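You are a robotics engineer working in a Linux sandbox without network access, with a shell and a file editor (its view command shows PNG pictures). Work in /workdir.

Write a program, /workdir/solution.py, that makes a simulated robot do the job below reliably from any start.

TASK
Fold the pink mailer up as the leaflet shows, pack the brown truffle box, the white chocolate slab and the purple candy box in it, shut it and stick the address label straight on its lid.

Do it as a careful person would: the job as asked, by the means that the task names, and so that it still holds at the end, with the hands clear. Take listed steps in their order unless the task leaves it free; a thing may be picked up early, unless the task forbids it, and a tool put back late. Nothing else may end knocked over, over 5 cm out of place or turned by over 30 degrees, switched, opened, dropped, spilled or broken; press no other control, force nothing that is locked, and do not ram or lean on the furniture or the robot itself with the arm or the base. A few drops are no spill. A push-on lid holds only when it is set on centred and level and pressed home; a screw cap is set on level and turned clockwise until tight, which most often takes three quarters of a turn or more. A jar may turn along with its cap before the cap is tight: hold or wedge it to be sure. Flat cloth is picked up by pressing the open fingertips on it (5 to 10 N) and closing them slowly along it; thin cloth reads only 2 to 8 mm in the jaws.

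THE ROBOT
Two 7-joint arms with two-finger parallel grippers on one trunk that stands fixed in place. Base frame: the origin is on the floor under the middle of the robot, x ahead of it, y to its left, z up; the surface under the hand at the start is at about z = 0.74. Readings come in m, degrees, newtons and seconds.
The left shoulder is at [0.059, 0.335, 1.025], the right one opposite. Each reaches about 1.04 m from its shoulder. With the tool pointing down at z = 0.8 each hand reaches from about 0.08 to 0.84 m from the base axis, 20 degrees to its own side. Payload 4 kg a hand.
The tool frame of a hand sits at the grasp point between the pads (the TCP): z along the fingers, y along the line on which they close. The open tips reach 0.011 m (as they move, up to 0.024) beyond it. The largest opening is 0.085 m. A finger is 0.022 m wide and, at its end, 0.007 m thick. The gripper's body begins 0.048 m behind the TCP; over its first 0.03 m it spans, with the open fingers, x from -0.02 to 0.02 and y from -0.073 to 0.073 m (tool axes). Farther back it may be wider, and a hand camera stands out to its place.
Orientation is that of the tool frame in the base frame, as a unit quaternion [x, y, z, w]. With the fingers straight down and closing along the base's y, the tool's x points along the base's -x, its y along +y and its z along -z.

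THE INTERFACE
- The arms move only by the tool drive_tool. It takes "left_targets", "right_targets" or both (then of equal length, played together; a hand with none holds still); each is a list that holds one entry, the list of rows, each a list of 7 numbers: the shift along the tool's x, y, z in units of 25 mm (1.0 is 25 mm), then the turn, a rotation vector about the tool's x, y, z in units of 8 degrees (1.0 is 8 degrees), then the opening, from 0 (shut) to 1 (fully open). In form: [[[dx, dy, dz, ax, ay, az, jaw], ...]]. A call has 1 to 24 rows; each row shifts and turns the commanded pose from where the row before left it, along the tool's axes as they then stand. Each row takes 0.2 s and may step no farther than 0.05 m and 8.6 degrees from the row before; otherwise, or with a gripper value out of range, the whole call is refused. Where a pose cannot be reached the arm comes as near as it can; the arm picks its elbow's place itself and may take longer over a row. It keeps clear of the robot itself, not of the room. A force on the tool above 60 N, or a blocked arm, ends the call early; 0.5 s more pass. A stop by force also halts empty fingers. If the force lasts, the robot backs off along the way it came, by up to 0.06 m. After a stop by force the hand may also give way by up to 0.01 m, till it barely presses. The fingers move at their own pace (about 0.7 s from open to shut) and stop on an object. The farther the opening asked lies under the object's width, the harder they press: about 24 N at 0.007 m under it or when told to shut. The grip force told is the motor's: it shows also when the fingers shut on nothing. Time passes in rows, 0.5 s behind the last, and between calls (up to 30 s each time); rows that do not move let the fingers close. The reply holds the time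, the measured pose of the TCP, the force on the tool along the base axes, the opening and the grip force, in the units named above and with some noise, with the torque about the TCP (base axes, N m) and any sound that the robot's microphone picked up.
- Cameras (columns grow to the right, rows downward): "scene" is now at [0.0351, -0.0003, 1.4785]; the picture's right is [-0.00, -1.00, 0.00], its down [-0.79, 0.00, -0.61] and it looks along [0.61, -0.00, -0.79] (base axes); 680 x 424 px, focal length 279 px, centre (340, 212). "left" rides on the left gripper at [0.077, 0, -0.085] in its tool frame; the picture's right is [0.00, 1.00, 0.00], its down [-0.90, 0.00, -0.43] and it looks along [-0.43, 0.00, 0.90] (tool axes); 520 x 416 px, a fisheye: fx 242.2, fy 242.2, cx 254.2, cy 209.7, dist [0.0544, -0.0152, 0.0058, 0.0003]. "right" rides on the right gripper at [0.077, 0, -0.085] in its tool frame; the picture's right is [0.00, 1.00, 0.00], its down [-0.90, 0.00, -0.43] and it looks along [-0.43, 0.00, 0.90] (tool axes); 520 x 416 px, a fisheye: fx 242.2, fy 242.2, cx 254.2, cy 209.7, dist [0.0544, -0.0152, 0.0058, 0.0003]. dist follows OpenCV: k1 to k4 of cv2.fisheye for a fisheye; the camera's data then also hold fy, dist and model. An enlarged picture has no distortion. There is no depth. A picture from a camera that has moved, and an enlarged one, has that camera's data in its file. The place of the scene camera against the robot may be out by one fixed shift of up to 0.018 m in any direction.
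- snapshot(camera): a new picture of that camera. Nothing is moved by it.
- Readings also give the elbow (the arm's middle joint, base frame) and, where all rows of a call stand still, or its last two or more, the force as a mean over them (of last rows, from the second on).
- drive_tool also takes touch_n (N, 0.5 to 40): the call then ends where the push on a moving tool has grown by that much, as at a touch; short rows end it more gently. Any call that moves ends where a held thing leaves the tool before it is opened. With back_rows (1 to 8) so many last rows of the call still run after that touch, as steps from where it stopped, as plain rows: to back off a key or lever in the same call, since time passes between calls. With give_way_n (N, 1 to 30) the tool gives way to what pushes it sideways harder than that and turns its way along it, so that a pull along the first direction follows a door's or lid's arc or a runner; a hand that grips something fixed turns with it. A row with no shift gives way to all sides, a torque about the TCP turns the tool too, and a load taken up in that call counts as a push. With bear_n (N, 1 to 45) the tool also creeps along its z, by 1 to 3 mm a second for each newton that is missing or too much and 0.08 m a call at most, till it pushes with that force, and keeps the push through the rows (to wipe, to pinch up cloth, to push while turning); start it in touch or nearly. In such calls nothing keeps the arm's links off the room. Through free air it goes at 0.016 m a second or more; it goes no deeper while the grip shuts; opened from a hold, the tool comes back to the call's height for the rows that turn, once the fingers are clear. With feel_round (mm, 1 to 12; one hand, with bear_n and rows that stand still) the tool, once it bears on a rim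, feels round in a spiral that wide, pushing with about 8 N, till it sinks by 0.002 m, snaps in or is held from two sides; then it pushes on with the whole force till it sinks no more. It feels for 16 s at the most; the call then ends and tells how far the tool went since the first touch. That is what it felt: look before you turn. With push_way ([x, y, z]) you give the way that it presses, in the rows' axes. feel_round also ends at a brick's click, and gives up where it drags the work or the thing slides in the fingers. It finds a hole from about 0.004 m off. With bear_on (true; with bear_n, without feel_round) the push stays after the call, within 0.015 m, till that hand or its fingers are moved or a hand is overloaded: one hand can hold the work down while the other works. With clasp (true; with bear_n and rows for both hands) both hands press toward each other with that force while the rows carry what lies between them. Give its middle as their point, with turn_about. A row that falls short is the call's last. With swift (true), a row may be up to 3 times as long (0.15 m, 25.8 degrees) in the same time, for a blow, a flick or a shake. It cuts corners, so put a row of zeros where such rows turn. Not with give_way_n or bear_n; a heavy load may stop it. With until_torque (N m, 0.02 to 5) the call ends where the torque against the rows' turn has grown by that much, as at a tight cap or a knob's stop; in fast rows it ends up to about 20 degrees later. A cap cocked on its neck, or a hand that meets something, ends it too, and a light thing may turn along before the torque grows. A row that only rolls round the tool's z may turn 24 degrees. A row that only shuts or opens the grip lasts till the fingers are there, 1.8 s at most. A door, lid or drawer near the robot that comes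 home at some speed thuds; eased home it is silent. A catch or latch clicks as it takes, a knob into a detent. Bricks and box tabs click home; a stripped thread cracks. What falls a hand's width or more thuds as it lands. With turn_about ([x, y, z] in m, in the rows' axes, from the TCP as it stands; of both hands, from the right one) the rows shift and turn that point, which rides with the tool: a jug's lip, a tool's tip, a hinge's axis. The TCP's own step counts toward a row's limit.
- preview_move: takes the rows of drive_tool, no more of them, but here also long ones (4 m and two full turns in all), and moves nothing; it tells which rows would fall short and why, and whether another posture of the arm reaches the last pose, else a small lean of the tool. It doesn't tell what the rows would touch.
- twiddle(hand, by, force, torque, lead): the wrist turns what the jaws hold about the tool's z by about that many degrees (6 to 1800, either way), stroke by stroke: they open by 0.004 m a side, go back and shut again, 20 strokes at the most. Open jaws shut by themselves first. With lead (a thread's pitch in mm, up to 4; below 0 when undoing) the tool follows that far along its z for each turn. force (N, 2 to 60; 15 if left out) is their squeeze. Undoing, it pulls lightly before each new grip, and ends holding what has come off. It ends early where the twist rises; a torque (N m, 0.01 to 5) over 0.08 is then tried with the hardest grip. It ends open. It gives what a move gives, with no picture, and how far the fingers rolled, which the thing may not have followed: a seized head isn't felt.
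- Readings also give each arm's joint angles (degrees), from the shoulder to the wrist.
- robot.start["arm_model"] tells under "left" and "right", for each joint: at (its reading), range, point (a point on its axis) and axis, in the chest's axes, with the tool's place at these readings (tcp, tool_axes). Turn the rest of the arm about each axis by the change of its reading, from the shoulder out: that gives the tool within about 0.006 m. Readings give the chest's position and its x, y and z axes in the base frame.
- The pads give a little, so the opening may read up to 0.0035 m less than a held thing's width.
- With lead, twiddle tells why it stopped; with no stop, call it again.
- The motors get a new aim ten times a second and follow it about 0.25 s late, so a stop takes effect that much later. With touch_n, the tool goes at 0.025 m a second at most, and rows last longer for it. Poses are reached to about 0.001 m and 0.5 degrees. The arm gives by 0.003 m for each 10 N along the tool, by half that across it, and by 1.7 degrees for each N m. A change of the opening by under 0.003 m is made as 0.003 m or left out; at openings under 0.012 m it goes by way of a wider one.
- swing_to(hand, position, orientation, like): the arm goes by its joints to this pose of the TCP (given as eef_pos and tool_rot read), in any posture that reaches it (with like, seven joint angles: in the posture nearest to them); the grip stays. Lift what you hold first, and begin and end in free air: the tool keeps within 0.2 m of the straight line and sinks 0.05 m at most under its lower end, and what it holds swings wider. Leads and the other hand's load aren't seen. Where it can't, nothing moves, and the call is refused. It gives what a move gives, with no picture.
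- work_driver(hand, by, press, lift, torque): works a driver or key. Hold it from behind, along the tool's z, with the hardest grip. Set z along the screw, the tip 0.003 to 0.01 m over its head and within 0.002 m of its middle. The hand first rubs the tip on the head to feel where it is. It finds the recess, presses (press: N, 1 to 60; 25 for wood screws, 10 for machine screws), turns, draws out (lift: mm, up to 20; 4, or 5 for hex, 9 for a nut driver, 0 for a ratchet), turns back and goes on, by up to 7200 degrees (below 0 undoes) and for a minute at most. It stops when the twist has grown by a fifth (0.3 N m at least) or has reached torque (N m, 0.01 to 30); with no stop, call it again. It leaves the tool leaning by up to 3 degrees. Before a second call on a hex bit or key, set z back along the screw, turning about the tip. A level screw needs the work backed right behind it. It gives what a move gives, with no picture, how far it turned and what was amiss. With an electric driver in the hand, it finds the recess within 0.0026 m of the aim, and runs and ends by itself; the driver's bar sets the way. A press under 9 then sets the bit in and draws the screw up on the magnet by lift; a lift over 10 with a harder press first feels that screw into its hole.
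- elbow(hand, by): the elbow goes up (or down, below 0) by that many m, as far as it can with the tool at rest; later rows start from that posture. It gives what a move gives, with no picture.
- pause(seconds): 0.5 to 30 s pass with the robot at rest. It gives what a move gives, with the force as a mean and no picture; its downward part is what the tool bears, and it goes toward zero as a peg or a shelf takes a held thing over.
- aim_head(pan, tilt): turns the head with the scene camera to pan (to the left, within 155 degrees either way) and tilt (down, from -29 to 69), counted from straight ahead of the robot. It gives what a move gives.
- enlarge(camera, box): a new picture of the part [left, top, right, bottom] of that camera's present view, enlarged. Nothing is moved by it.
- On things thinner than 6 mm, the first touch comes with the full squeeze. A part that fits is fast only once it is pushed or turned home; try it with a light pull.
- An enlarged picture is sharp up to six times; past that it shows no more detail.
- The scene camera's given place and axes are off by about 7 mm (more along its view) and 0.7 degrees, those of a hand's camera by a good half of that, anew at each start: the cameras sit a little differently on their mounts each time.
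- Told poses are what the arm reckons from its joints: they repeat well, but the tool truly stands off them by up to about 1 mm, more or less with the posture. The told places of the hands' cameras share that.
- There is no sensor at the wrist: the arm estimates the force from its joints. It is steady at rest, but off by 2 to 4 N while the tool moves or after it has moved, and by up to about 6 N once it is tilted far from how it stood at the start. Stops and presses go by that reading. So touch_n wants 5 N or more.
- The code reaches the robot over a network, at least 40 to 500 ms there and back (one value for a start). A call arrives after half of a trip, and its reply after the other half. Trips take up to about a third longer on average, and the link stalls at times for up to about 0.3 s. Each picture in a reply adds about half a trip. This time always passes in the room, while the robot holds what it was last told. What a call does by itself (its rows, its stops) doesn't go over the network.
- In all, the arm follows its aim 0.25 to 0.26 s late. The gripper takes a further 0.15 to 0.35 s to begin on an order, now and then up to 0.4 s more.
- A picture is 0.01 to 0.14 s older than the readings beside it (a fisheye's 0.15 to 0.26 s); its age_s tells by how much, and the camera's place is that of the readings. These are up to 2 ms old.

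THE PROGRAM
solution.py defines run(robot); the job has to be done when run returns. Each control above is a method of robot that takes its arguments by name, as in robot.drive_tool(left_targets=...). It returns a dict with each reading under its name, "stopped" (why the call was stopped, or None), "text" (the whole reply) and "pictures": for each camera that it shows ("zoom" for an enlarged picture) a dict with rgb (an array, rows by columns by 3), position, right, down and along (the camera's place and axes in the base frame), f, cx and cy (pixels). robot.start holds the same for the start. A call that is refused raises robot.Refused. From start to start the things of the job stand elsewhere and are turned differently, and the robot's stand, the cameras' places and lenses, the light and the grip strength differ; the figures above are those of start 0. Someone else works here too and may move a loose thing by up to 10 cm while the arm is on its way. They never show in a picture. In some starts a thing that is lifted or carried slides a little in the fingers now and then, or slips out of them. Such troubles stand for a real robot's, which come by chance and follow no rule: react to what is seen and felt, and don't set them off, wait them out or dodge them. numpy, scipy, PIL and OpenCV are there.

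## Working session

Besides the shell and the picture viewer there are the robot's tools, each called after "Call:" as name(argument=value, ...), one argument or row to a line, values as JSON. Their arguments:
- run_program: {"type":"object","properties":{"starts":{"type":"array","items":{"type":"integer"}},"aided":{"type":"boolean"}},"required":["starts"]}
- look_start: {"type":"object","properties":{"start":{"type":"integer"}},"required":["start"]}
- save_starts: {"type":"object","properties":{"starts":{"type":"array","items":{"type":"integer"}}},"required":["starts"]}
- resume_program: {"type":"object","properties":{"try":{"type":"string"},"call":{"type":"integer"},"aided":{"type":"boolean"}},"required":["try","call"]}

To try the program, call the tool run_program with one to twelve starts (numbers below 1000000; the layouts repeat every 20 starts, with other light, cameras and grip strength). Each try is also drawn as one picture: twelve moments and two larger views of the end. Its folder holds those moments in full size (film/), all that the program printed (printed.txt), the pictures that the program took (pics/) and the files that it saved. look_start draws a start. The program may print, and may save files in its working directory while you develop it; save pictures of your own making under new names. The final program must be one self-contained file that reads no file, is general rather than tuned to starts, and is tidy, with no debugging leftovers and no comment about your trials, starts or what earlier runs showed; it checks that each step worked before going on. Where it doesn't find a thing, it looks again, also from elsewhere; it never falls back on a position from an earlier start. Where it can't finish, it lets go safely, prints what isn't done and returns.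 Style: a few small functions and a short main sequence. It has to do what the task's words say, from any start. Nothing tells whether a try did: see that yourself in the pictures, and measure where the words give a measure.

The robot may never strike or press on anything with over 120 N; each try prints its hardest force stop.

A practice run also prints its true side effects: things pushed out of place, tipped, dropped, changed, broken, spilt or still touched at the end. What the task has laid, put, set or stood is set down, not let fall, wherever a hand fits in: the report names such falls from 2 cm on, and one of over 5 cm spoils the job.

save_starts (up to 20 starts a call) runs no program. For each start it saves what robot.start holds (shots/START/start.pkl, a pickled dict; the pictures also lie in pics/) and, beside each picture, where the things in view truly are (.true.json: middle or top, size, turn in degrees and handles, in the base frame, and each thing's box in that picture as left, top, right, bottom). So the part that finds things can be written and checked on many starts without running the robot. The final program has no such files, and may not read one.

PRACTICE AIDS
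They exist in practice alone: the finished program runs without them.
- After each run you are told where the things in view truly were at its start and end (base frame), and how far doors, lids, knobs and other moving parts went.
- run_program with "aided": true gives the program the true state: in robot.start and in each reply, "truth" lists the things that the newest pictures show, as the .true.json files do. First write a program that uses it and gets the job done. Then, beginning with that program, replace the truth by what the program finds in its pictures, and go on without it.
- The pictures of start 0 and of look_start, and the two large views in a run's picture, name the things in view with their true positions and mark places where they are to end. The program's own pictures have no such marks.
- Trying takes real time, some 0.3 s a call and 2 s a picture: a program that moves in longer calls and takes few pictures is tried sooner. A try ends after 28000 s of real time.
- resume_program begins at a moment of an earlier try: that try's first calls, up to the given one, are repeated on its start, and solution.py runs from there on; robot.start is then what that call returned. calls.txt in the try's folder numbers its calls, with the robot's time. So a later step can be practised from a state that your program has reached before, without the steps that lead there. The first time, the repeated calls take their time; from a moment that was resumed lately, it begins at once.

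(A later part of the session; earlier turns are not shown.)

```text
truly, at the end (base frame, m): pink mailer inside top [0.48, -0.115, 0.751], turned -86.0 degrees; address label middle [0.485, -0.138, 0.812], turned -85.0 degrees; label feeder middle [0.472, -0.44, 0.785], turned -90.0 degrees; pink mailer right wall top middle [0.482, -0.205, 0.812], turned to 92.1 degrees (shut 90.0, open 0.0); red checked napkin middle [0.643, 0.413, 0.76], its own corners [[0.538, 0.437, 0.741], [0.593, 0.362, 0.741], [0.604, 0.334, 0.741], [0.754, 0.483, 0.741]], 26% lying open; pink mailer right outer wall middle [0.482, -0.209, 0.781], turned to 89.6 degrees (shut 90.0, open 0.0); pink mailer right lid wing middle [0.482, -0.198, 0.787], turned to 89.0 degrees (shut 90.0, open 0.0); pink mailer right inner wall middle [0.482, -0.202, 0.781], turned to 87.2 degrees (shut 90.0, open 0.0); pink mailer lid middle [0.477, -0.115, 0.81], turned to 91.5 degrees (shut 90.0, open 0.0); pink mailer back wall middle [0.532, -0.112, 0.781], turned to 90.9 degrees (shut 90.0, open 0.0); pink mailer tuck flap middle [0.423, -0.119, 0.78], turned to 88.1 degrees (shut 90.0, open 0.0); pink mailer front wall middle [0.42, -0.119, 0.781], turned to 89.3 degrees (shut 90.0, open 0.0); pink t-shirt middle [0.616, -0.679, 0.772], its own corners (two of the hem, then the upper outer ends) [[0.621, -0.758, 0.741], [0.612, -0.686, 0.741], [0.714, -0.629, 0.741], [0.539, -0.734, 0.741]], the middle of its top edge [0.638, -0.595, 0.745], 20% lying open; parcel board middle [0.461, -0.12, 0.744], turned -90.0 degrees; pink mailer left wall top middle [0.471, -0.025, 0.813], turned to 89.3 degrees (shut 90.0, open 0.0)
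truly, parts that move: pink mailer right outer wall turns from 90 (shut) to 0 (open) degrees: 0 at the start, -0.1 to 90.4 on the way, 89.6 at the end; pink mailer right front ear turns from 90 (shut) to 0 (open) degrees: -0 at the start, -0 to 160 on the way, 89.5 at the end; pink mailer right wall top turns from 90 (shut) to 0 (open) degrees: -0 at the start, -0 to 99 on the way, 92.1 at the end; pink mailer right inner wall turns from 90 (shut) to 0 (open) degrees: -0 at the start, -0 to 109 on the way, 87.2 at the end; pink mailer left lid wing turns from 90 (shut) to 0 (open) degrees: 0 at the start, 0 to 172 on the way, 103.3 at the end; pink mailer right back ear turns from 90 (shut) to 0 (open) degrees: 0 at the start, -39.9 to 166.8 on the way, 89.5 at the end; pink mailer front wall turns from 90 (shut) to 0 (open) degrees: 0 at the start, 0 to 89.9 on the way, 89.3 at the end; pink mailer left back ear turns from 90 (shut) to 0 (open) degrees: 0 at the start, -77.9 to 165.6 on the way, 89.5 at the end

start 72: the program ran to its end; ended at 594 s after 275 calls; force stops 0; side effects: none; picture: runs/052_start72/film.png
truly, at the start (base frame, m): pink mailer middle [0.415, 0.03, 0.749], turned -90.0 degrees; brown truffle box middle [0.351, 0.334, 0.757], turned -172.0 degrees; pink mailer inside top [0.419, 0.03, 0.751], turned -90.0 degrees; white chocolate slab middle [0.53, 0.333, 0.756], turned 127.0 degrees; purple candy box middle [0.631, 0.392, 0.757], turned -67.0 degrees; address label middle [0.463, -0.29, 0.824], turned -90.0 degrees; pink mailer front wall middle [0.327, 0.03, 0.749], turned to 0.0 degrees (shut 90.0, open 0.0); pink mailer right front ear middle [0.328, -0.085, 0.749], turned to -0.0 degrees (shut 90.0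, open 0.0); pink mailer left inner wall middle [0.415, 0.224, 0.749], turned to -0.0 degrees (shut 90.0, open 0.0); pink mailer right outer wall middle [0.415, -0.095, 0.749], turned to 0.0 degrees (shut 90.0, open 0.0); pink mailer right wall top middle [0.415, -0.13, 0.749], turned to -0.0 degrees (shut 90.0, open 0.0); pink mailer left wall top middle [0.415, 0.19, 0.749], turned to -0.0 degrees (shut 90.0, open 0.0); pink mailer back wall middle [0.503, 0.03, 0.749], turned to -0.0 degrees (shut 90.0, open 0.0); pink mailer right back ear middle [0.502, -0.085, 0.749], turned to 0.0 degrees (shut 90.0, open 0.0); pink mailer right inner wall middle [0.415, -0.164, 0.749], turned to -0.0 degrees (shut 90.0, open 0.0); parcel board middle [0.51, 0.03, 0.744], turned -90.0 degrees
truly, at the end (base frame, m): pink mailer inside top [0.478, 0.023, 0.751], turned -88.0 degrees; address label middle [0.483, 0.0, 0.812], turned -86.0 degrees; label feeder middle [0.522, -0.29, 0.785], turned -90.0 degrees; pink t-shirt middle [0.666, -0.529, 0.772], its own corners (two of the hem, then the upper outer ends) [[0.67, -0.608, 0.741], [0.662, -0.536, 0.741], [0.764, -0.48, 0.741], [0.589, -0.584, 0.741]], the middle of its top edge [0.688, -0.445, 0.745], 20% lying open; red checked napkin middle [0.693, 0.563, 0.76], its own corners [[0.588, 0.586, 0.741], [0.643, 0.512, 0.741], [0.654, 0.483, 0.741], [0.805, 0.633, 0.741]], 26% lying open; pink mailer left wall top middle [0.47, 0.113, 0.813], turned to 87.3 degrees (shut 90.0, open 0.0); pink mailer left outer wall middle [0.47, 0.116, 0.781], turned to 89.6 degrees (shut 90.0, open 0.0); pink mailer left inner wall middle [0.47, 0.109, 0.782], turned to 92.0 degrees (shut 90.0, open 0.0); pink mailer right wall top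 middle [0.478, -0.068, 0.813], turned to 90.2 degrees (shut 90.0, open 0.0); pink mailer right outer wall middle [0.478, -0.071, 0.781], turned to 89.6 degrees (shut 90.0, open 0.0); pink mailer right lid wing middle [0.479, -0.06, 0.787], turned to 89.0 degrees (shut 90.0, open 0.0); pink mailer right inner wall middle [0.478, -0.064, 0.781], turned to 89.2 degrees (shut 90.0, open 0.0); pink mailer lid middle [0.475, 0.022, 0.81], turned to 91.5 degrees (shut 90.0, open 0.0)
truly, parts that move: pink mailer front wall turns from 90 (shut) to 0 (open) degrees: 0 at the start, 0 to 89.9 on the way, 89.4 at the end; pink mailer right front ear turns from 90 (shut) to 0 (open) degrees: -0 at the start, -0 to 158 on the way, 89.5 at the end; pink mailer left inner wall turns from 90 (shut) to 0 (open) degrees: -0 at the start, -0 to 108.8 on the way, 92 at the end; pink mailer right outer wall turns from 90 (shut) to 0 (open) degrees: 0 at the start, -0.2 to 90.4 on the way, 89.6 at the end; pink mailer right wall top turns from 90 (shut) to 0 (open) degrees: -0 at the start, -0 to 98.5 on the way, 90.2 at the end; pink mailer left wall top turns from 90 (shut) to 0 (open) degrees: -0 at the start, -0.5 to 99.1 on the way, 87.3 at the end; pink mailer back wall turns from 90 (shut) to 0 (open) degrees: -0 at the start, -0 to 162.5 on the way, 90.9 at the end; pink mailer right back ear turns from 90 (shut) to 0 (open) degrees: 0 at the start, -39.4 to 171.6 on the way, 89.5 at the end

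start 74: the program ran to its end; ended at 586 s after 280 calls; force stops 0; side effects: none; picture: runs/052_start74/film.png
truly, at the start (base frame, m): pink mailer middle [0.393, -0.07, 0.749], turned -70.0 degrees; brown truffle box middle [0.298, 0.215, 0.757], turned 148.0 degrees; pink mailer inside top [0.397, -0.069, 0.751], turned -70.0 degrees; white chocolate slab middle [0.455, 0.206, 0.756], turned 161.0 degrees; purple candy box middle [0.548, 0.308, 0.757], turned 22.0 degrees; address label middle [0.413, -0.39, 0.824], turned -90.0 degrees; pink mailer left lid wing middle [0.522, 0.088, 0.749], turned to 0.0 degrees (shut 90.0, open 0.0); pink mailer right outer wall middle [0.436, -0.188, 0.749], turned to 0.0 degrees (shut 90.0, open 0.0); pink mailer right wall top middle [0.447, -0.22, 0.749], turned to -0.0 degrees (shut 90.0, open 0.0); pink mailer right front ear middle [0.351, -0.208, 0.749], turned to -0.0 degrees (shut 90.0, open 0.0); pink mailer right inner wall middle [0.459, -0.253, 0.749], turned to -0.0 degrees (shut 90.0, open 0.0); pink mailer left back ear middle [0.435, 0.068, 0.749], turned to 0.0 degrees (shut 90.0, open 0.0); pink mailer right back ear middle [0.514, -0.149, 0.749], turned to 0.0 degrees (shut 90.0, open 0.0); parcel board middle [0.46, -0.07, 0.744], turned -90.0 degrees; pink mailer front wall middle [0.311, -0.1, 0.749], turned to 0.0 degrees (shut 90.0, open 0.0); label feeder middle [0.471, -0.39, 0.785], turned -90.0 degrees
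truly, at the end (base frame, m): pink mailer inside top [0.482, -0.066, 0.751], turned -86.0 degrees; address label middle [0.487, -0.084, 0.812], turned -85.0 degrees; label feeder middle [0.471, -0.39, 0.785], turned -90.0 degrees; red checked napkin middle [0.643, 0.463, 0.76], its own corners [[0.538, 0.486, 0.741], [0.593, 0.412, 0.741], [0.604, 0.383, 0.741], [0.755, 0.533, 0.741]], 26% lying open; pink mailer right wall top middle [0.483, -0.156, 0.812], turned to 92.4 degrees (shut 90.0, open 0.0); pink mailer right outer wall middle [0.484, -0.159, 0.781], turned to 89.6 degrees (shut 90.0, open 0.0); pink mailer right lid wing middle [0.484, -0.148, 0.787], turned to 89.0 degrees (shut 90.0, open 0.0); pink mailer right inner wall middle [0.483, -0.152, 0.781], turned to 87.0 degrees (shut 90.0, open 0.0); pink t-shirt middle [0.616, -0.629, 0.772], its own corners (two of the hem, then the upper outer ends) [[0.62, -0.708, 0.741], [0.612, -0.636, 0.741], [0.714, -0.58, 0.741], [0.539, -0.684, 0.741]], the middle of its top edge [0.638, -0.545, 0.745], 20% lying open; pink mailer lid middle [0.478, -0.066, 0.81], turned to 91.5 degrees (shut 90.0, open 0.0); pink mailer back wall middle [0.534, -0.062, 0.781], turned to 90.9 degrees (shut 90.0, open 0.0); pink mailer tuck flap middle [0.424, -0.069, 0.78], turned to 88.1 degrees (shut 90.0, open 0.0); pink mailer front wall middle [0.421, -0.069, 0.781], turned to 89.3 degrees (shut 90.0, open 0.0); pink mailer left wall top middle [0.472, 0.024, 0.813], turned to 86.8 degrees (shut 90.0, open 0.0); parcel board middle [0.46, -0.07, 0.744], turned -90.0 degrees
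truly, parts that move: pink mailer left lid wing turns from 90 (shut) to 0 (open) degrees: 0 at the start, 0 to 172 on the way, 103.3 at the end; pink mailer right outer wall turns from 90 (shut) to 0 (open) degrees: 0 at the start, -0.1 to 90.4 on the way, 89.6 at the end; pink mailer right wall top turns from 90 (shut) to 0 (open) degrees: -0 at the start, -0 to 98.5 on the way, 92.4 at the end; pink mailer right front ear turns from 90 (shut) to 0 (open) degrees: -0 at the start, -0 to 156.3 on the way, 89.5 at the end; pink mailer right inner wall turns from 90 (shut) to 0 (open) degrees: -0 at the start, -0 to 109 on the way, 87 at the end; pink mailer left back ear turns from 90 (shut) to 0 (open) degrees: 0 at the start, -77.9 to 162.7 on the way, 89.5 at the end; pink mailer right back ear turns from 90 (shut) to 0 (open) degrees: 0 at the start, -38.9 to 172 on the way, 89.5 at the end; pink mailer front wall turns from 90 (shut) to 0 (open) degrees: 0 at the start, 0 to 89.8 on the way, 89.3 at the end

start 77: the program ran to its end; ended at 708 s after 298 calls; force stops 0; side effects: none; picture: runs/052_start77/film.png
truly, at the start (base frame, m): pink mailer middle [0.509, -0.042, 0.749], turned -31.0 degrees; brown truffle box middle [0.383, 0.231, 0.757], turned 97.0 degrees; pink mailer inside top [0.511, -0.039, 0.751], turned -31.0 degrees; white chocolate slab middle [0.483, 0.36, 0.756], turned 67.0 degrees; purple candy box middle [0.594, 0.341, 0.757], turned 38.0 degrees; address label middle [0.463, -0.34, 0.824], turned -90.0 degrees; pink mailer front wall middle [0.464, -0.117, 0.749], turned to 0.0 degrees (shut 90.0, open 0.0); pink mailer right front ear middle [0.563, -0.175, 0.749], turned to -0.0 degrees (shut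 90.0, open 0.0); pink mailer right outer wall middle [0.616, -0.106, 0.749], turned to 0.0 degrees (shut 90.0, open 0.0); parcel board middle [0.51, -0.02, 0.744], turned -90.0 degrees; pink mailer right wall top middle [0.646, -0.124, 0.749], turned to -0.0 degrees (shut 90.0, open 0.0); pink mailer back wall middle [0.554, 0.034, 0.749], turned to -0.0 degrees (shut 90.0, open 0.0); pink mailer right back ear middle [0.652, -0.026, 0.749], turned to 0.0 degrees (shut 90.0, open 0.0); pink mailer right inner wall middle [0.676, -0.141, 0.749], turned to -0.0 degrees (shut 90.0, open 0.0); pink mailer left front ear middle [0.366, -0.058, 0.749], turned to -0.0 degrees (shut 90.0, open 0.0); pink mailer left outer wall middle [0.402, 0.022, 0.749], turned to 0.0 degrees (shut 90.0, open 0.0)
truly, at the end (base frame, m): pink mailer inside top [0.479, -0.009, 0.751], turned -87.0 degrees; address label middle [0.48, -0.03, 0.812], turned -86.0 degrees; label feeder middle [0.522, -0.34, 0.785], turned -90.0 degrees; red checked napkin middle [0.693, 0.513, 0.76], its own corners [[0.588, 0.536, 0.741], [0.643, 0.462, 0.741], [0.654, 0.433, 0.741], [0.805, 0.583, 0.741]], 26% lying open; pink t-shirt middle [0.666, -0.579, 0.772], its own corners (two of the hem, then the upper outer ends) [[0.67, -0.658, 0.741], [0.662, -0.586, 0.741], [0.764, -0.53, 0.741], [0.589, -0.634, 0.741]], the middle of its top edge [0.688, -0.495, 0.745], 20% lying open; pink mailer right wall top middle [0.48, -0.1, 0.812], turned to 91.9 degrees (shut 90.0, open 0.0); pink mailer left wall top middle [0.47, 0.081, 0.813], turned to 90.3 degrees (shut 90.0, open 0.0); pink mailer right outer wall middle [0.48, -0.103, 0.781], turned to 89.6 degrees (shut 90.0, open 0.0); pink mailer right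 lid wing middle [0.48, -0.092, 0.787], turned to 89.0 degrees (shut 90.0, open 0.0); pink mailer right inner wall middle [0.479, -0.096, 0.781], turned to 87.4 degrees (shut 90.0, open 0.0); pink mailer left outer wall middle [0.47, 0.084, 0.781], turned to 89.6 degrees (shut 90.0, open 0.0); pink mailer left inner wall middle [0.47, 0.077, 0.781], turned to 89.0 degrees (shut 90.0, open 0.0)
truly, parts that move: pink mailer front wall turns from 90 (shut) to 0 (open) degrees: 0 at the start, 0 to 89.6 on the way, 89.4 at the end; pink mailer right front ear turns from 90 (shut) to 0 (open) degrees: -0 at the start, -0 to 155.1 on the way, 89.5 at the end; pink mailer right outer wall turns from 90 (shut) to 0 (open) degrees: 0 at the start, -0.2 to 90.4 on the way, 89.6 at the end; pink mailer right wall top turns from 90 (shut) to 0 (open) degrees: -0 at the start, -0 to 98.7 on the way, 91.9 at the end; pink mailer back wall turns from 90 (shut) to 0 (open) degrees: -0 at the start, -0 to 162.5 on the way, 90.9 at the end; pink mailer right back ear turns from 90 (shut) to 0 (open) degrees: 0 at the start, -39.5 to 172 on the way, 89.5 at the end; pink mailer right inner wall turns from 90 (shut) to 0 (open) degrees: -0 at the start, -0 to 109 on the way, 87.4 at the end; pink mailer left front ear turns from 90 (shut) to 0 (open) degrees: -0 at the start, -0 to 159.8 on the way, 89.5 at the end

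start 78: the program ran to its end; ended at 704 s after 277 calls; force stops 0; side effects: none; picture: runs/052_start78/film.png
truly, at the start (base frame, m): pink mailer middle [0.415, -0.02, 0.749], turned -90.0 degrees; brown truffle box middle [0.588, 0.259, 0.757], turned -90.0 degrees; pink mailer inside top [0.419, -0.02, 0.751], turned -90.0 degrees; white chocolate slab middle [0.55, 0.359, 0.756], turned -143.0 degrees; purple candy box middle [0.652, 0.23, 0.757], turned 101.0 degrees; address label middle [0.463, -0.34, 0.824], turned -90.0 degrees; pink mailer left inner wall middle [0.415, 0.174, 0.749], turned to -0.0 degrees (shut 90.0, open 0.0); pink mailer left wall top middle [0.415, 0.14, 0.749], turned to -0.0 degrees (shut 90.0, open 0.0); pink mailer left back ear middle [0.502, 0.095, 0.749], turned to 0.0 degrees (shut 90.0, open 0.0); pink mailer left outer wall middle [0.415, 0.105, 0.749], turned to 0.0 degrees (shut 90.0, open 0.0); pink mailer left lid wing middle [0.59, 0.085, 0.749], turned to 0.0 degrees (shut 90.0, open 0.0); pink mailer right outer wall middle [0.415, -0.145, 0.749], turned to 0.0 degrees (shut 90.0, open 0.0); pink mailer right back ear middle [0.502, -0.135, 0.749], turned to 0.0 degrees (shut 90.0, open 0.0); pink mailer left front ear middle [0.328, 0.095, 0.749], turned to -0.0 degrees (shut 90.0, open 0.0); pink mailer back wall middle [0.503, -0.02, 0.749], turned to -0.0 degrees (shut 90.0, open 0.0); pink mailer right wall top middle [0.415, -0.18, 0.749], turned to -0.0 degrees (shut 90.0, open 0.0)
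truly, at the end (base frame, m): pink mailer inside top [0.48, -0.025, 0.751], turned -86.0 degrees; address label middle [0.482, -0.044, 0.812], turned -84.0 degrees; label feeder middle [0.521, -0.34, 0.785], turned -90.0 degrees; red checked napkin middle [0.693, 0.513, 0.76], its own corners [[0.588, 0.536, 0.741], [0.643, 0.462, 0.741], [0.654, 0.433, 0.741], [0.805, 0.583, 0.741]], 26% lying open; pink t-shirt middle [0.666, -0.579, 0.772], its own corners (two of the hem, then the upper outer ends) [[0.67, -0.658, 0.741], [0.662, -0.586, 0.741], [0.764, -0.53, 0.741], [0.589, -0.634, 0.741]], the middle of its top edge [0.688, -0.495, 0.745], 20% lying open; pink mailer right wall top middle [0.482, -0.116, 0.812], turned to 91.9 degrees (shut 90.0, open 0.0); pink mailer right outer wall middle [0.482, -0.119, 0.781], turned to 89.6 degrees (shut 90.0, open 0.0); pink mailer right lid wing middle [0.482, -0.108, 0.787], turned to 89.0 degrees (shut 90.0, open 0.0); pink mailer right inner wall middle [0.482, -0.112, 0.781], turned to 87.5 degrees (shut 90.0, open 0.0); pink mailer left wall top middle [0.47, 0.064, 0.813], turned to 89.0 degrees (shut 90.0, open 0.0); pink mailer left outer wall middle [0.47, 0.068, 0.781], turned to 89.6 degrees (shut 90.0, open 0.0); pink mailer left inner wall middle [0.47, 0.061, 0.782], turned to 90.4 degrees (shut 90.0, open 0.0); pink mailer lid middle [0.476, -0.025, 0.81], turned to 91.5 degrees (shut 90.0, open 0.0)
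truly, parts that move: pink mailer left inner wall turns from 90 (shut) to 0 (open) degrees: -0 at the start, -0 to 109 on the way, 90.4 at the end; pink mailer left wall top turns from 90 (shut) to 0 (open) degrees: -0 at the start, -0.4 to 98.3 on the way, 89 at the end; pink mailer left back ear turns from 90 (shut) to 0 (open) degrees: 0 at the start, -78.1 to 166.8 on the way, 89.5 at the end; pink mailer left outer wall turns from 90 (shut) to 0 (open) degrees: 0 at the start, -4.4 to 90.3 on the way, 89.6 at the end; pink mailer left lid wing turns from 90 (shut) to 0 (open) degrees: 0 at the start, 0 to 172 on the way, 103.3 at the end; pink mailer right outer wall turns from 90 (shut) to 0 (open) degrees: 0 at the start, -0.1 to 90.2 on the way, 89.6 at the end; pink mailer right back ear turns from 90 (shut) to 0 (open) degrees: 0 at the start, -40.1 to 171.8 on the way, 89.5 at the end; pink mailer left front ear turns from 90 (shut) to 0 (open) degrees: -0 at the start, -0 to 155.8 on the way, 89.5 at the end
```

```bash
cd /workdir; for s in 69; do sed -n '/folded/,$p' runs/052_start$s/log.txt | cut -c1-170 | grep -v "see .* mailer"; done
```

```text
folded   t262 l -40,181,129 F-0,0,-0 w0.0 | d0,-1,1 y-1 FW=90 LBE=90 LFE=90 LIW=86 LOW=90 LWT=93 TF=11
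  see 19l truffle 0.916 0.6s err -0.4,1.7,0.0 was -0.3,2.5,0.0
  see 20l truffle 0.917 0.6s err -0.5,2.2,0.0 was -0.4,1.7,0.0
took     t274 | d-0,1,1 y-1 LBE=90 LFE=90 LIW=86 LOW=90 LWT=93 RWT=91
SET DOWN brown truffle box wall [-20. 129.   0.]
  see 21l truffle 0.666 0.8s err 1.1,-1.7,4.0 was 2.7,-72.4,-81.0
items [('truffle', -22, 128, 9, 0, 0), ('chocolate', 1, 334, 8, 76, 0), ('candy', -100, 284, 9, 18, 0)]
by wall  t297 l -27,90,34 F2,-0,0 w9.6 | d-0,-0,2 y-1 BW=89 FW=90 LBE=90 LFE=90 LIW=87 LOW=90 LWT=93
way [(0.47, -0.026, 0), (0.47, -0.096, 0)]
moved    t302 l -21,1,158 F1,1,-0 w85.3 | d1,0,1 y-1 BW=89 FW=90 LIW=88 LWT=92 RIW=88 RWT=91 TF=11
  see 24l truffle 0.943 0.5s err -0.2,-0.2,0.0 was -1.1,1.7,4.0
  see 25l truffle 0.907 0.5s err -0.8,-0.1,0.0 was -0.2,-0.2,0.0
took     t311 l -21,198,1 F1,-0,3 w40.0 | d1,0,1 y-1 BW=89 FW=90 LBE=90 LFE=90 LIW=88 LOW=90 LWT=92
  in hand 0.85 [ 1.8  0.  -0. ]
NOTE t320 stopped in row 1 (left hand): the force on the tool changed by as much as was asked; the commanded pose now lies on the row's line, as far along as the tool got
set      t320 l 1,-17,5 F0,0,0 w40.0 | d1,0,1 y-1 BW=89 FW=90 LFE=90 LIW=88 LOW=90 RBE=90 RFE=90 RIW=88 ROW=90 RWT=91
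  see 27l truffle 0.661 0.7s err -0.3,2.8,0.0 was 3.3,57.1,0.0
items [('truffle', 0, -57, 12, 0, 0), ('chocolate', 0, 404, 8, 76, 0), ('candy', -101, 354, 9, 18, 0)]
  see 28l chocolate 0.970 0.7s err 0.1,1.2,0.0 was -0.4,1.6,0.0
  see 29l chocolate 0.963 0.6s err 0.2,1.6,1.0 was 0.1,1.2,0.0
took     t338 | d1,-2,1 y-1 LBE=90 LFE=90 LOW=90 RBE=90 RIW=88 ROW=90 RWT=91 TF=11
SET DOWN white chocolate slab wall [-20. 129.   0.]
  see 30l chocolate 0.505 0.8s err -1.0,2.9,0.0 was 0.8,75.2,76.0
items [('truffle', 0, -57, 12, 0, 0), ('chocolate', -23, 128, 8, 1, 0), ('candy', -101, 354, 9, 18, 0)]
by wall  t360 l -26,90,36 F-0,0,-1 w9.6 | d1,-0,2 y-1 BW=89 FW=90 LBE=90 LFE=90 LIW=88 LOW=90 LWT=92
way [(0.469, -0.096, 0), (0.379, -0.167, 0)]
moved    t366 l -20,2,160 F0,-1,1 w84.9 | d1,1,1 y0 BW=89 FW=90 LFE=90 LIW=88 LWT=91 RWT=91 TF=11
  see 33l chocolate 0.969 0.8s err -0.1,-0.4,0.0 was -1.0,2.9,0.0
  see 34l chocolate 0.918 0.7s err -1.4,-1.1,0.0 was -1.6,3.9,0.0
items [('truffle', 0, -57, 12, -1, 0), ('chocolate', 69, 199, 8, 0, 0), ('candy', -5, 427, 9, 17, 0)]
by wall  t378 l -26,90,35 F-0,2,1 w9.6 | d1,-0,1 y0 BW=89 FW=90 LBE=90 LFE=90 LIW=89 LOW=90 LWT=91 RIW=88
way [(0.379, -0.168, 0), (0.379, -0.168, 0)]
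moved    t382 l -20,2,160 F3,2,1 w85.3 | d1,-0,1 y0 BW=89 FW=90 LFE=90 LIW=89 LWT=90 RWT=91 TF=11
  see 37l chocolate 0.964 0.7s err -0.4,-0.5,0.0 was -1.4,-1.1,0.0
  see 38l chocolate 0.932 0.7s err -1.5,-0.6,0.0 was -2.0,0.6,0.0
items [('truffle', 0, -57, 12, 0, 0), ('chocolate', 69, 201, 8, 0, 0), ('candy', -5, 429, 9, 17, 0)]
by wall  t394 l -26,90,35 F1,1,-0 w9.6 | d1,-0,1 y0 BW=89 FW=90 LBE=90 LFE=90 LIW=90 LOW=90 LWT=90 RIW=88
way [(0.379, -0.169, 0), (0.379, -0.169, 0)]
moved    t399 l -20,1,159 F-1,-1,1 w85.3 | d1,-0,1 y0 BW=89 FW=90 LIW=90 LWT=89 RIW=88 RWT=91 TF=11
  see 41l chocolate 0.967 0.8s err 0.1,-0.6,0.0 was -1.5,-0.6,0.0
  see 42l chocolate 0.895 0.8s err -1.0,-0.6,0.0 was -1.7,0.0,0.0
items [('truffle', 0, -57, 12, 0, 0), ('chocolate', 69, 201, 8, 0, 0), ('candy', -5, 429, 9, 17, 0)]
by wall  t411 l -26,91,36 F0,-0,1 w9.6 | d1,0,1 y-0 BW=89 FW=90 LBE=90 LFE=90 LIW=92 LOW=90 LWT=89 RIW=88
way [(0.379, -0.169, 0), (0.38, -0.169, 0)]
moved    t420 l -17,2,160 F0,-1,2 w84.9 | d1,1,1 y0 BW=89 FW=90 LIW=91 LWT=88 RIW=88 RWT=91 TF=11
  see 47l chocolate 0.966 0.8s err -0.2,-0.6,0.0 was -1.0,-0.6,0.0
  see 48l chocolate 0.889 0.8s err -1.2,-0.5,0.0 was -1.5,0.7,0.0
items [('truffle', 0, -58, 12, 0, 0), ('chocolate', 68, 201, 8, 0, 0), ('candy', -6, 429, 9, 17, 0)]
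by wall  t432 l -26,90,35 F1,-1,1 w9.6 | d1,0,1 y0 BW=89 FW=90 LBE=90 LFE=90 LIW=92 LOW=90 LWT=89 RIW=88
way [(0.38, -0.169, 0), (0.381, -0.169, 0)]
moved    t437 l -21,2,159 F-1,0,0 w85.3 | d2,0,1 y0 BW=89 FW=90 LFE=90 LIW=91 LWT=88 RWT=91 TF=11
  see 51l chocolate 0.968 0.8s err 0.5,-0.7,0.0 was -1.2,-0.5,0.0
  see 52l chocolate 0.929 0.8s err -0.1,-0.3,0.0 was -0.7,1.1,0.0
items [('truffle', 0, -57, 12, 0, 0), ('chocolate', 66, 201, 8, 0, 0), ('candy', -8, 429, 9, 17, 0)]
```

```bash
cd /workdir; for s in 60 63 65 66 71 72 74 77 78; do echo == $s; sed -n '/folded/,/^flap/p' runs/052_start$s/log.txt | grep  "SET DOWN\|push clear\|^way\|NOTE\|MISSED\|on item\|^moved" | cut -c1-100; grep items runs/052_start$s/log.txt | tail -1; done
```

```text
== 60
SET DOWN brown truffle box side [246.1 210.1   0. ]
  see 21l truffle 0.320 0.7s MISSED was 0.1,0.8,-81.0
push clear 338.0 0.07
SET DOWN white chocolate slab wall [-20. 129.   0.]
  see 29l chocolate 0.307 0.7s MISSED was -0.4,80.7,-22.0
way [(0.469, -0.071, 0), (0.469, -0.151, 0)]
moved    t395 l -22,-1,158 F-1,0,1 w85.2 | d0,-1,1 y-0 BW=89 FW=90 LIW=89 LWT=90 RIW=87 RWT=92 TF=11
NOTE t415 stopped in row 1 (left hand): the force on the tool changed by as much as was asked; the c
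SET DOWN purple candy box wall [-20. 130.   0.]
way [(0.47, -0.15, 0), (0.43, -0.23, 0)]
moved    t465 l -21,0,159 F-0,-1,1 w85.2 | d1,-0,1 y-0 BW=89 FW=90 LIW=90 LWT=89 RIW=87 RWT=92 TF=11
way [(0.43, -0.23, 0), (0.47, -0.07, 0)]
moved    t502 l -21,1,159 F-1,1,0 w85.2 | d1,-0,1 y-1 BW=90 FW=90 LFE=90 LIW=91 LWT=88 RWT=92 TF=11
NOTE t509 stopped in row 2 (left hand): the force on the tool changed by as much as was asked; the c
on item  t509 l 6,51,23 F-1,-0,3 w0.0 | d1,-0,1 y-1 BW=90 FW=90 LBE=90 LFE=90 LIW=91 LOW=90 LWT=88 R
NOTE t522 stopped in row 2 (left hand): the force on the tool changed by as much as was asked; the c
on item  t522 l 6,52,23 F-0,0,3 w0.0 | d1,-1,1 y-1 BW=90 FW=90 LBE=90 LFE=90 LIW=91 LOW=90 LWT=88 RI
NOTE t534 stopped in row 2 (left hand): the force on the tool changed by as much as was asked; the c
on item  t534 l 2,-51,26 F-2,0,2 w0.0 | d1,-1,1 y-0 BW=90 FW=90 LIW=91 RBE=90 RFE=90 RIW=87 ROW=90 R
items [('truffle', 3, -53, 12, 5, 0), ('chocolate', 5, 35, 11, 1, 0), ('candy', 4, -6, 12, 1, 0)]
== 63
SET DOWN brown truffle box side [138.3 336.7   0. ]
  see 21l truffle 0.288 0.7s MISSED was -0.9,-0.6,74.0
push clear 20.0 0.07
SET DOWN white chocolate slab tee [-43.6 295.9   0. ]
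push clear 181.0 0.05
NOTE t385 stopped in row 1 (left hand): the force on the tool changed by as much as was asked; the c
SET DOWN purple candy box wall [-20. 130.   0.]
  see 36l candy 0.422 0.7s MISSED was -1.9,80.6,-90.0
way [(0.47, -0.115, 0), (0.471, -0.194, 0)]
moved    t439 l -20,1,160 F-0,0,1 w85.1 | d3,-0,1 y-0 BW=90 FW=90 LFE=90 LIW=89 LWT=91 RWT=93 TF=16
way [(0.47, -0.195, 0), (0.47, -0.115, 0)]
moved    t472 l -21,1,159 F-1,-0,0 w85.1 | d2,-0,1 y-0 BW=90 FW=90 LFE=90 LIW=90 LWT=90 RWT=93 TF=16
NOTE t480 stopped in row 2 (left hand): the force on the tool changed by as much as was asked; the c
on item  t480 l 6,51,22 F-1,-0,2 w0.0 | d2,-0,1 y-0 BW=90 FW=90 LBE=90 LFE=90 LIW=90 LOW=90 LWT=90
items [('truffle', 3, -59, 12, 2, 0), ('chocolate', 6, 39, 11, 2, 0), ('candy', 4, -3, 12, 2, 0)]
== 65
SET DOWN brown truffle box wall [-20. 129.   0.]
way [(0.473, -0.033, 0), (0.473, -0.113, 0)]
moved    t349 l -20,0,156 F1,0,-2 w85.2 | d0,1,1 y-0 BW=89 FW=90 LIW=88 LWT=92 RIW=87 RWT=92 TF=12
NOTE t370 stopped in row 1 (left hand): the force on the tool changed by as much as was asked; the c
SET DOWN white chocolate slab wall [-20. 129.   0.]
way [(0.473, -0.114, 0), (0.473, -0.154, 0)]
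moved    t422 l -21,1,160 F0,0,-0 w85.2 | d0,-0,1 y0 BW=89 FW=90 LIW=89 LWT=91 RIW=87 RWT=92 TF=12
SET DOWN purple candy box wall [-20. 130.   0.]
  see 42l candy 0.481 0.7s MISSED was 2.1,-77.6,-38.0
way [(0.473, -0.154, 0), (0.573, -0.154, 0)]
moved    t500 l -20,0,159 F-0,-0,0 w85.2 | d0,1,1 y0 BW=90 FW=90 LIW=90 LWT=90 RIW=87 RWT=92 TF=12
way [(0.573, -0.154, 0), (0.613, -0.124, 0)]
moved    t519 l -21,0,159 F1,-0,2 w85.2 | d0,0,1 y0 BW=90 FW=90 LIW=90 LWT=89 RIW=87 RWT=92 TF=12
way [(0.614, -0.124, 0), (0.47, -0.03, 0)]
moved    t559 l -18,1,159 F0,0,0 w85.2 | d0,1,1 y0 BW=90 FW=90 LIW=92 LWT=88 RIW=87 RWT=92 TF=12
NOTE t567 stopped in row 2 (left hand): the force on the tool changed by as much as was asked; the c
on item  t567 l 6,52,23 F-1,1,2 w0.0 | d0,1,1 y0 BW=90 FW=90 LBE=90 LFE=90 LIW=92 LOW=90 LWT=88
items [('truffle', 6, -59, 12, -1, 0), ('chocolate', 4, 34, 11, -3, 0), ('candy', 4, -7, 12, -3, 0)]
== 66
SET DOWN brown truffle box wall [-20. 129.   0.]
  see 21l truffle 0.494 0.8s MISSED was 0.2,80.9,60.0
way [(0.47, -0.019, 0), (0.47, -0.099, 0)]
moved    t315 l -21,-1,158 F-0,1,-1 w84.7 | d0,-1,1 y0 BW=90 FW=90 LIW=88 LWT=91 RIW=88 RWT=91 TF=12
SET DOWN white chocolate slab wall [-20. 129.   0.]
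way [(0.469, -0.098, 0), (0.47, -0.147, 0)]
moved    t379 l -21,-1,157 F1,-1,0 w85.2 | d1,-2,1 y0 BW=90 FW=90 LIW=89 LWT=90 RIW=88 RWT=91 TF=12
SET DOWN purple candy box wall [-20. 130.   0.]
way [(0.469, -0.146, 0), (0.569, -0.146, 0)]
moved    t449 l -22,-3,158 F0,-0,-0 w85.2 | d0,-2,1 y-0 BW=90 FW=90 LIW=90 LWT=89 RIW=88 RWT=91 TF=1
way [(0.569, -0.144, -1), (0.47, -0.02, 0)]
moved    t485 l -21,-2,158 F0,-1,-0 w85.2 | d0,-2,1 y-0 BW=90 FW=90 LIW=91 LWT=88 RIW=88 RWT=91 TF=1
NOTE t493 stopped in row 2 (left hand): the force on the tool changed by as much as was asked; the c
on item  t493 l 3,51,23 F1,-1,-0 w0.0 | d0,-2,1 y-0 BW=90 FW=90 LBE=90 LFE=90 LIW=91 LOW=90 LWT=88
NOTE t505 stopped in row 2 (left hand): the force on the tool changed by as much as was asked; the c
on item  t505 l 5,48,23 F-0,-1,1 w0.0 | d0,-2,1 y0 BW=90 FW=90 LBE=90 LFE=90 LIW=91 LOW=90 LWT=88
items [('truffle', 1, -56, 12, -1, 0), ('chocolate', 6, 35, 11, -1, 0), ('candy', 2, -7, 12, -1, 0)]
== 71
SET DOWN brown truffle box wall [-20. 129.   0.]
way [(0.472, -0.122, 1), (0.472, -0.202, 0)]
moved    t337 l -21,1,158 F-0,3,0 w84.8 | d-1,1,1 y-0 BW=89 FW=90 LIW=89 LWT=90 RIW=87 RWT=92 TF=19
SET DOWN white chocolate slab tee [ 73.8 397.9   0. ]
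  see 30l chocolate 0.304 0.7s MISSED was 0.1,0.1,40.0
push clear 57.0 0.05
SET DOWN purple candy box wall [-20. 130.   0.]
NOTE t459 heard: thud | stopped in row 17 (left hand): the held thing left the tool
way [(0.472, -0.203, 0), (0.47, -0.12, 0)]
moved    t514 l -20,2,159 F-0,1,1 w85.2 | d-0,1,1 y0 BW=90 FW=90 LIW=90 LWT=90 RIW=87 RWT=92 TF=19
NOTE t523 stopped in row 2 (left hand): the force on the tool changed by as much as was asked; the c
on item  t523 l 4,52,23 F-2,0,2 w0.0 | d-0,1,1 y0 BW=90 FW=90 LBE=90 LFE=90 LIW=90 LOW=90 LWT=90
items [('truffle', 5, -58, 12, 0, 0), ('chocolate', 6, 38, 11, 4, 0), ('candy', 4, -3, 12, 4, 0)]
== 72
SET DOWN brown truffle box wall [-20. 129.   0.]
  see 21l truffle 0.437 0.7s MISSED was 1.5,-79.3,8.0
way [(0.472, 0.028, 0), (0.471, -0.052, 0)]
moved    t309 l -18,1,157 F-0,1,1 w85.1 | d1,1,1 y0 BW=89 FW=90 LIW=89 LWT=90 RIW=89 RWT=90 TF=12
SET DOWN white chocolate slab wall [-20. 129.   0.]
  see 31l chocolate 0.396 0.7s MISSED was -1.9,-70.6,-54.0
way [(0.471, -0.052, 0), (0.471, -0.103, 0)]
moved    t380 l -18,0,157 F0,1,-2 w85.1 | d-0,0,1 y1 BW=90 FW=90 LIW=90 LWT=89 RIW=89 RWT=90 TF=12
NOTE t398 stopped in row 1 (left hand): the force on the tool changed by as much as was asked; the c
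SET DOWN purple candy box wall [-20. 130.   0.]
  see 41l candy 0.271 0.7s MISSED was -0.8,-77.8,-66.0
way [(0.47, -0.104, 0), (0.571, -0.105, 0)]
moved    t450 l -20,1,160 F1,1,-2 w85.1 | d-0,1,1 y0 BW=90 FW=90 LIW=91 LWT=88 RIW=89 RWT=90 TF=12
NOTE t470 stopped in row 1 (left hand): the force on the tool changed by as much as was asked; the c
way [(0.571, -0.107, 0), (0.47, 0.03, 0)]
moved    t487 l -19,1,161 F2,2,-0 w85.1 | d1,1,1 y-0 BW=90 FW=90 LIW=92 LWT=87 RIW=89 RWT=90 TF=12
NOTE t495 stopped in row 2 (left hand): the force on the tool changed by as much as was asked; the c
on item  t495 l 12,51,23 F1,1,1 w0.0 | d1,1,1 y-0 BW=90 FW=90 LBE=90 LFE=90 LIW=92 LOW=90 LWT=87
items [('truffle', 5, -58, 12, 1, 0), ('chocolate', 1, 37, 11, 2, 0), ('candy', 5, -4, 12, 3, 0)]
== 74
SET DOWN brown truffle box wall [-20. 129.   0.]
way [(0.471, -0.069, 0), (0.471, -0.148, 0)]
moved    t296 l -21,-1,158 F1,-3,-1 w85.1 | d1,-2,1 y-0 BW=90 FW=90 LIW=89 LWT=91 RIW=87 RWT=93 TF=1
SET DOWN white chocolate slab wall [-20. 129.   0.]
way [(0.47, -0.149, 0), (0.471, -0.199, 0)]
moved    t362 l -23,-1,158 F2,-2,-1 w85.1 | d-0,-3,1 y0 BW=90 FW=90 LFE=90 LIW=90 LWT=89 RWT=93 TF=1
SET DOWN purple candy box wall [-20. 130.   0.]
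way [(0.471, -0.199, 0), (0.571, -0.169, 0)]
moved    t424 l -21,-3,158 F1,-3,-2 w85.1 | d0,-2,1 y0 BW=90 FW=90 LIW=91 LWT=88 RIW=87 RWT=93 TF=17
way [(0.571, -0.168, 0), (0.601, -0.138, 0)]
moved    t441 l -21,0,158 F3,-1,-1 w85.1 | d0,-1,1 y0 BW=90 FW=90 LIW=92 LWT=88 RIW=87 RWT=93 TF=17
way [(0.6, -0.138, 0), (0.47, -0.07, 0)]
moved    t479 l -22,-1,158 F3,-2,-0 w85.1 | d1,-2,1 y-0 BW=90 FW=90 LIW=92 LWT=87 RIW=87 RWT=93 TF=1
NOTE t486 stopped in row 2 (left hand): the force on the tool changed by as much as was asked; the c
on item  t486 l 3,50,23 F1,-1,0 w0.0 | d1,-2,1 y-0 BW=90 FW=90 LBE=90 LFE=90 LIW=92 LOW=90 LWT=87
items [('truffle', 2, -60, 12, 0, 0), ('chocolate', 6, 41, 11, -2, 0), ('candy', 3, -2, 12, -1, 0)]
== 77
SET DOWN brown truffle box side [ 63.8 363.2   0. ]
  see 21l truffle 0.351 0.8s MISSED was 1.1,-1.3,31.0
push clear 65.0 0.03
NOTE t341 stopped in row 2 (left hand): the force on the tool changed by as much as was asked; the c
  see 25l truffle 0.356 0.7s MISSED was 0.6,0.9,-1.0
push clear 65.0 0.03
NOTE t385 stopped in row 1 (left hand): the force on the tool changed by as much as was asked; the c
SET DOWN white chocolate slab tee [ 74.9 318.6   0. ]
  see 33l chocolate 0.210 0.8s MISSED was 3.4,-1.7,-62.0
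push clear 128.0 0.05
NOTE t480 stopped in row 5 (left hand): the held thing left the tool
  see 41l candy 0.104 0.8s MISSED was -0.7,2.1,1.0
SET DOWN purple candy box wall [-20. 130.   0.]
  see 45l candy 0.344 0.8s MISSED was 1.0,81.6,38.0
way [(0.474, -0.017, 1), (0.473, -0.098, 0)]
moved    t537 l -20,1,160 F0,0,0 w85.2 | d0,0,2 y-0 BW=90 FW=90 LIW=88 LWT=92 RIW=87 RWT=92 TF=11
way [(0.474, -0.098, 0), (0.47, -0.015, 0)]
moved    t577 l -19,-0,160 F-0,0,-1 w85.2 | d-0,0,2 y-0 BW=90 FW=90 LIW=89 LWT=90 RIW=87 RWT=92 TF=1
NOTE t585 stopped in row 2 (left hand): the force on the tool changed by as much as was asked; the c
on item  t585 l 9,51,23 F-1,-1,2 w0.0 | d-0,0,2 y-0 BW=90 FW=90 LBE=90 LFE=90 LIW=89 LOW=90 LWT=90
NOTE t597 stopped in row 2 (left hand): the force on the tool changed by as much as was asked; the c
on item  t597 l 5,43,23 F-2,-1,0 w0.0 | d-0,-1,2 y-0 BW=90 FW=90 LBE=90 LFE=90 LIW=89 LOW=90 LWT=90
items [('truffle', 9, -58, 12, 5, 0), ('chocolate', 4, 35, 11, 0, 0), ('candy', 5, -6, 12, 0, 0)]
== 78
  see 21l truffle 0.376 0.7s MISSED was 18.8,-59.6,-1.0
SET DOWN brown truffle box side [ 92.6 335.1   0. ]
  see 25l truffle 0.239 0.8s MISSED was 14.6,-1.9,55.0
push clear 216.0 0.05
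SET DOWN white chocolate slab wall [-20. 129.   0.]
  see 33l chocolate 0.429 0.8s MISSED was -0.2,78.2,35.0
way [(0.472, -0.03, 0), (0.472, -0.11, 0)]
moved    t457 l -21,-1,158 F2,0,1 w85.3 | d-1,-1,1 y0 BW=89 FW=89 LIW=88 LWT=91 RIW=87 RWT=92 TF=12
SET DOWN purple candy box wall [-20. 130.   0.]
way [(0.472, -0.109, 0), (0.473, -0.149, 0)]
moved    t534 l -21,-1,157 F2,0,0 w84.8 | d-1,-2,1 y0 BW=90 FW=90 LIW=89 LWT=90 RIW=87 RWT=92 TF=12
way [(0.472, -0.147, 0), (0.47, -0.03, 0)]
moved    t577 l -20,-0,157 F1,1,0 w85.3 | d-1,-1,1 y0 BW=90 FW=90 LIW=90 LWT=89 RIW=87 RWT=92 TF=12
NOTE t586 stopped in row 2 (left hand): the force on the tool changed by as much as was asked; the c
on item  t586 l 3,53,23 F2,1,2 w0.0 | d-1,-1,1 y0 BW=90 FW=90 LBE=90 LFE=90 LIW=90 LOW=90 LWT=89
items [('truffle', 1, -55, 12, -1, 0), ('chocolate', 6, 35, 11, -2, 0), ('candy', 4, -6, 12, -2, 0)]
```

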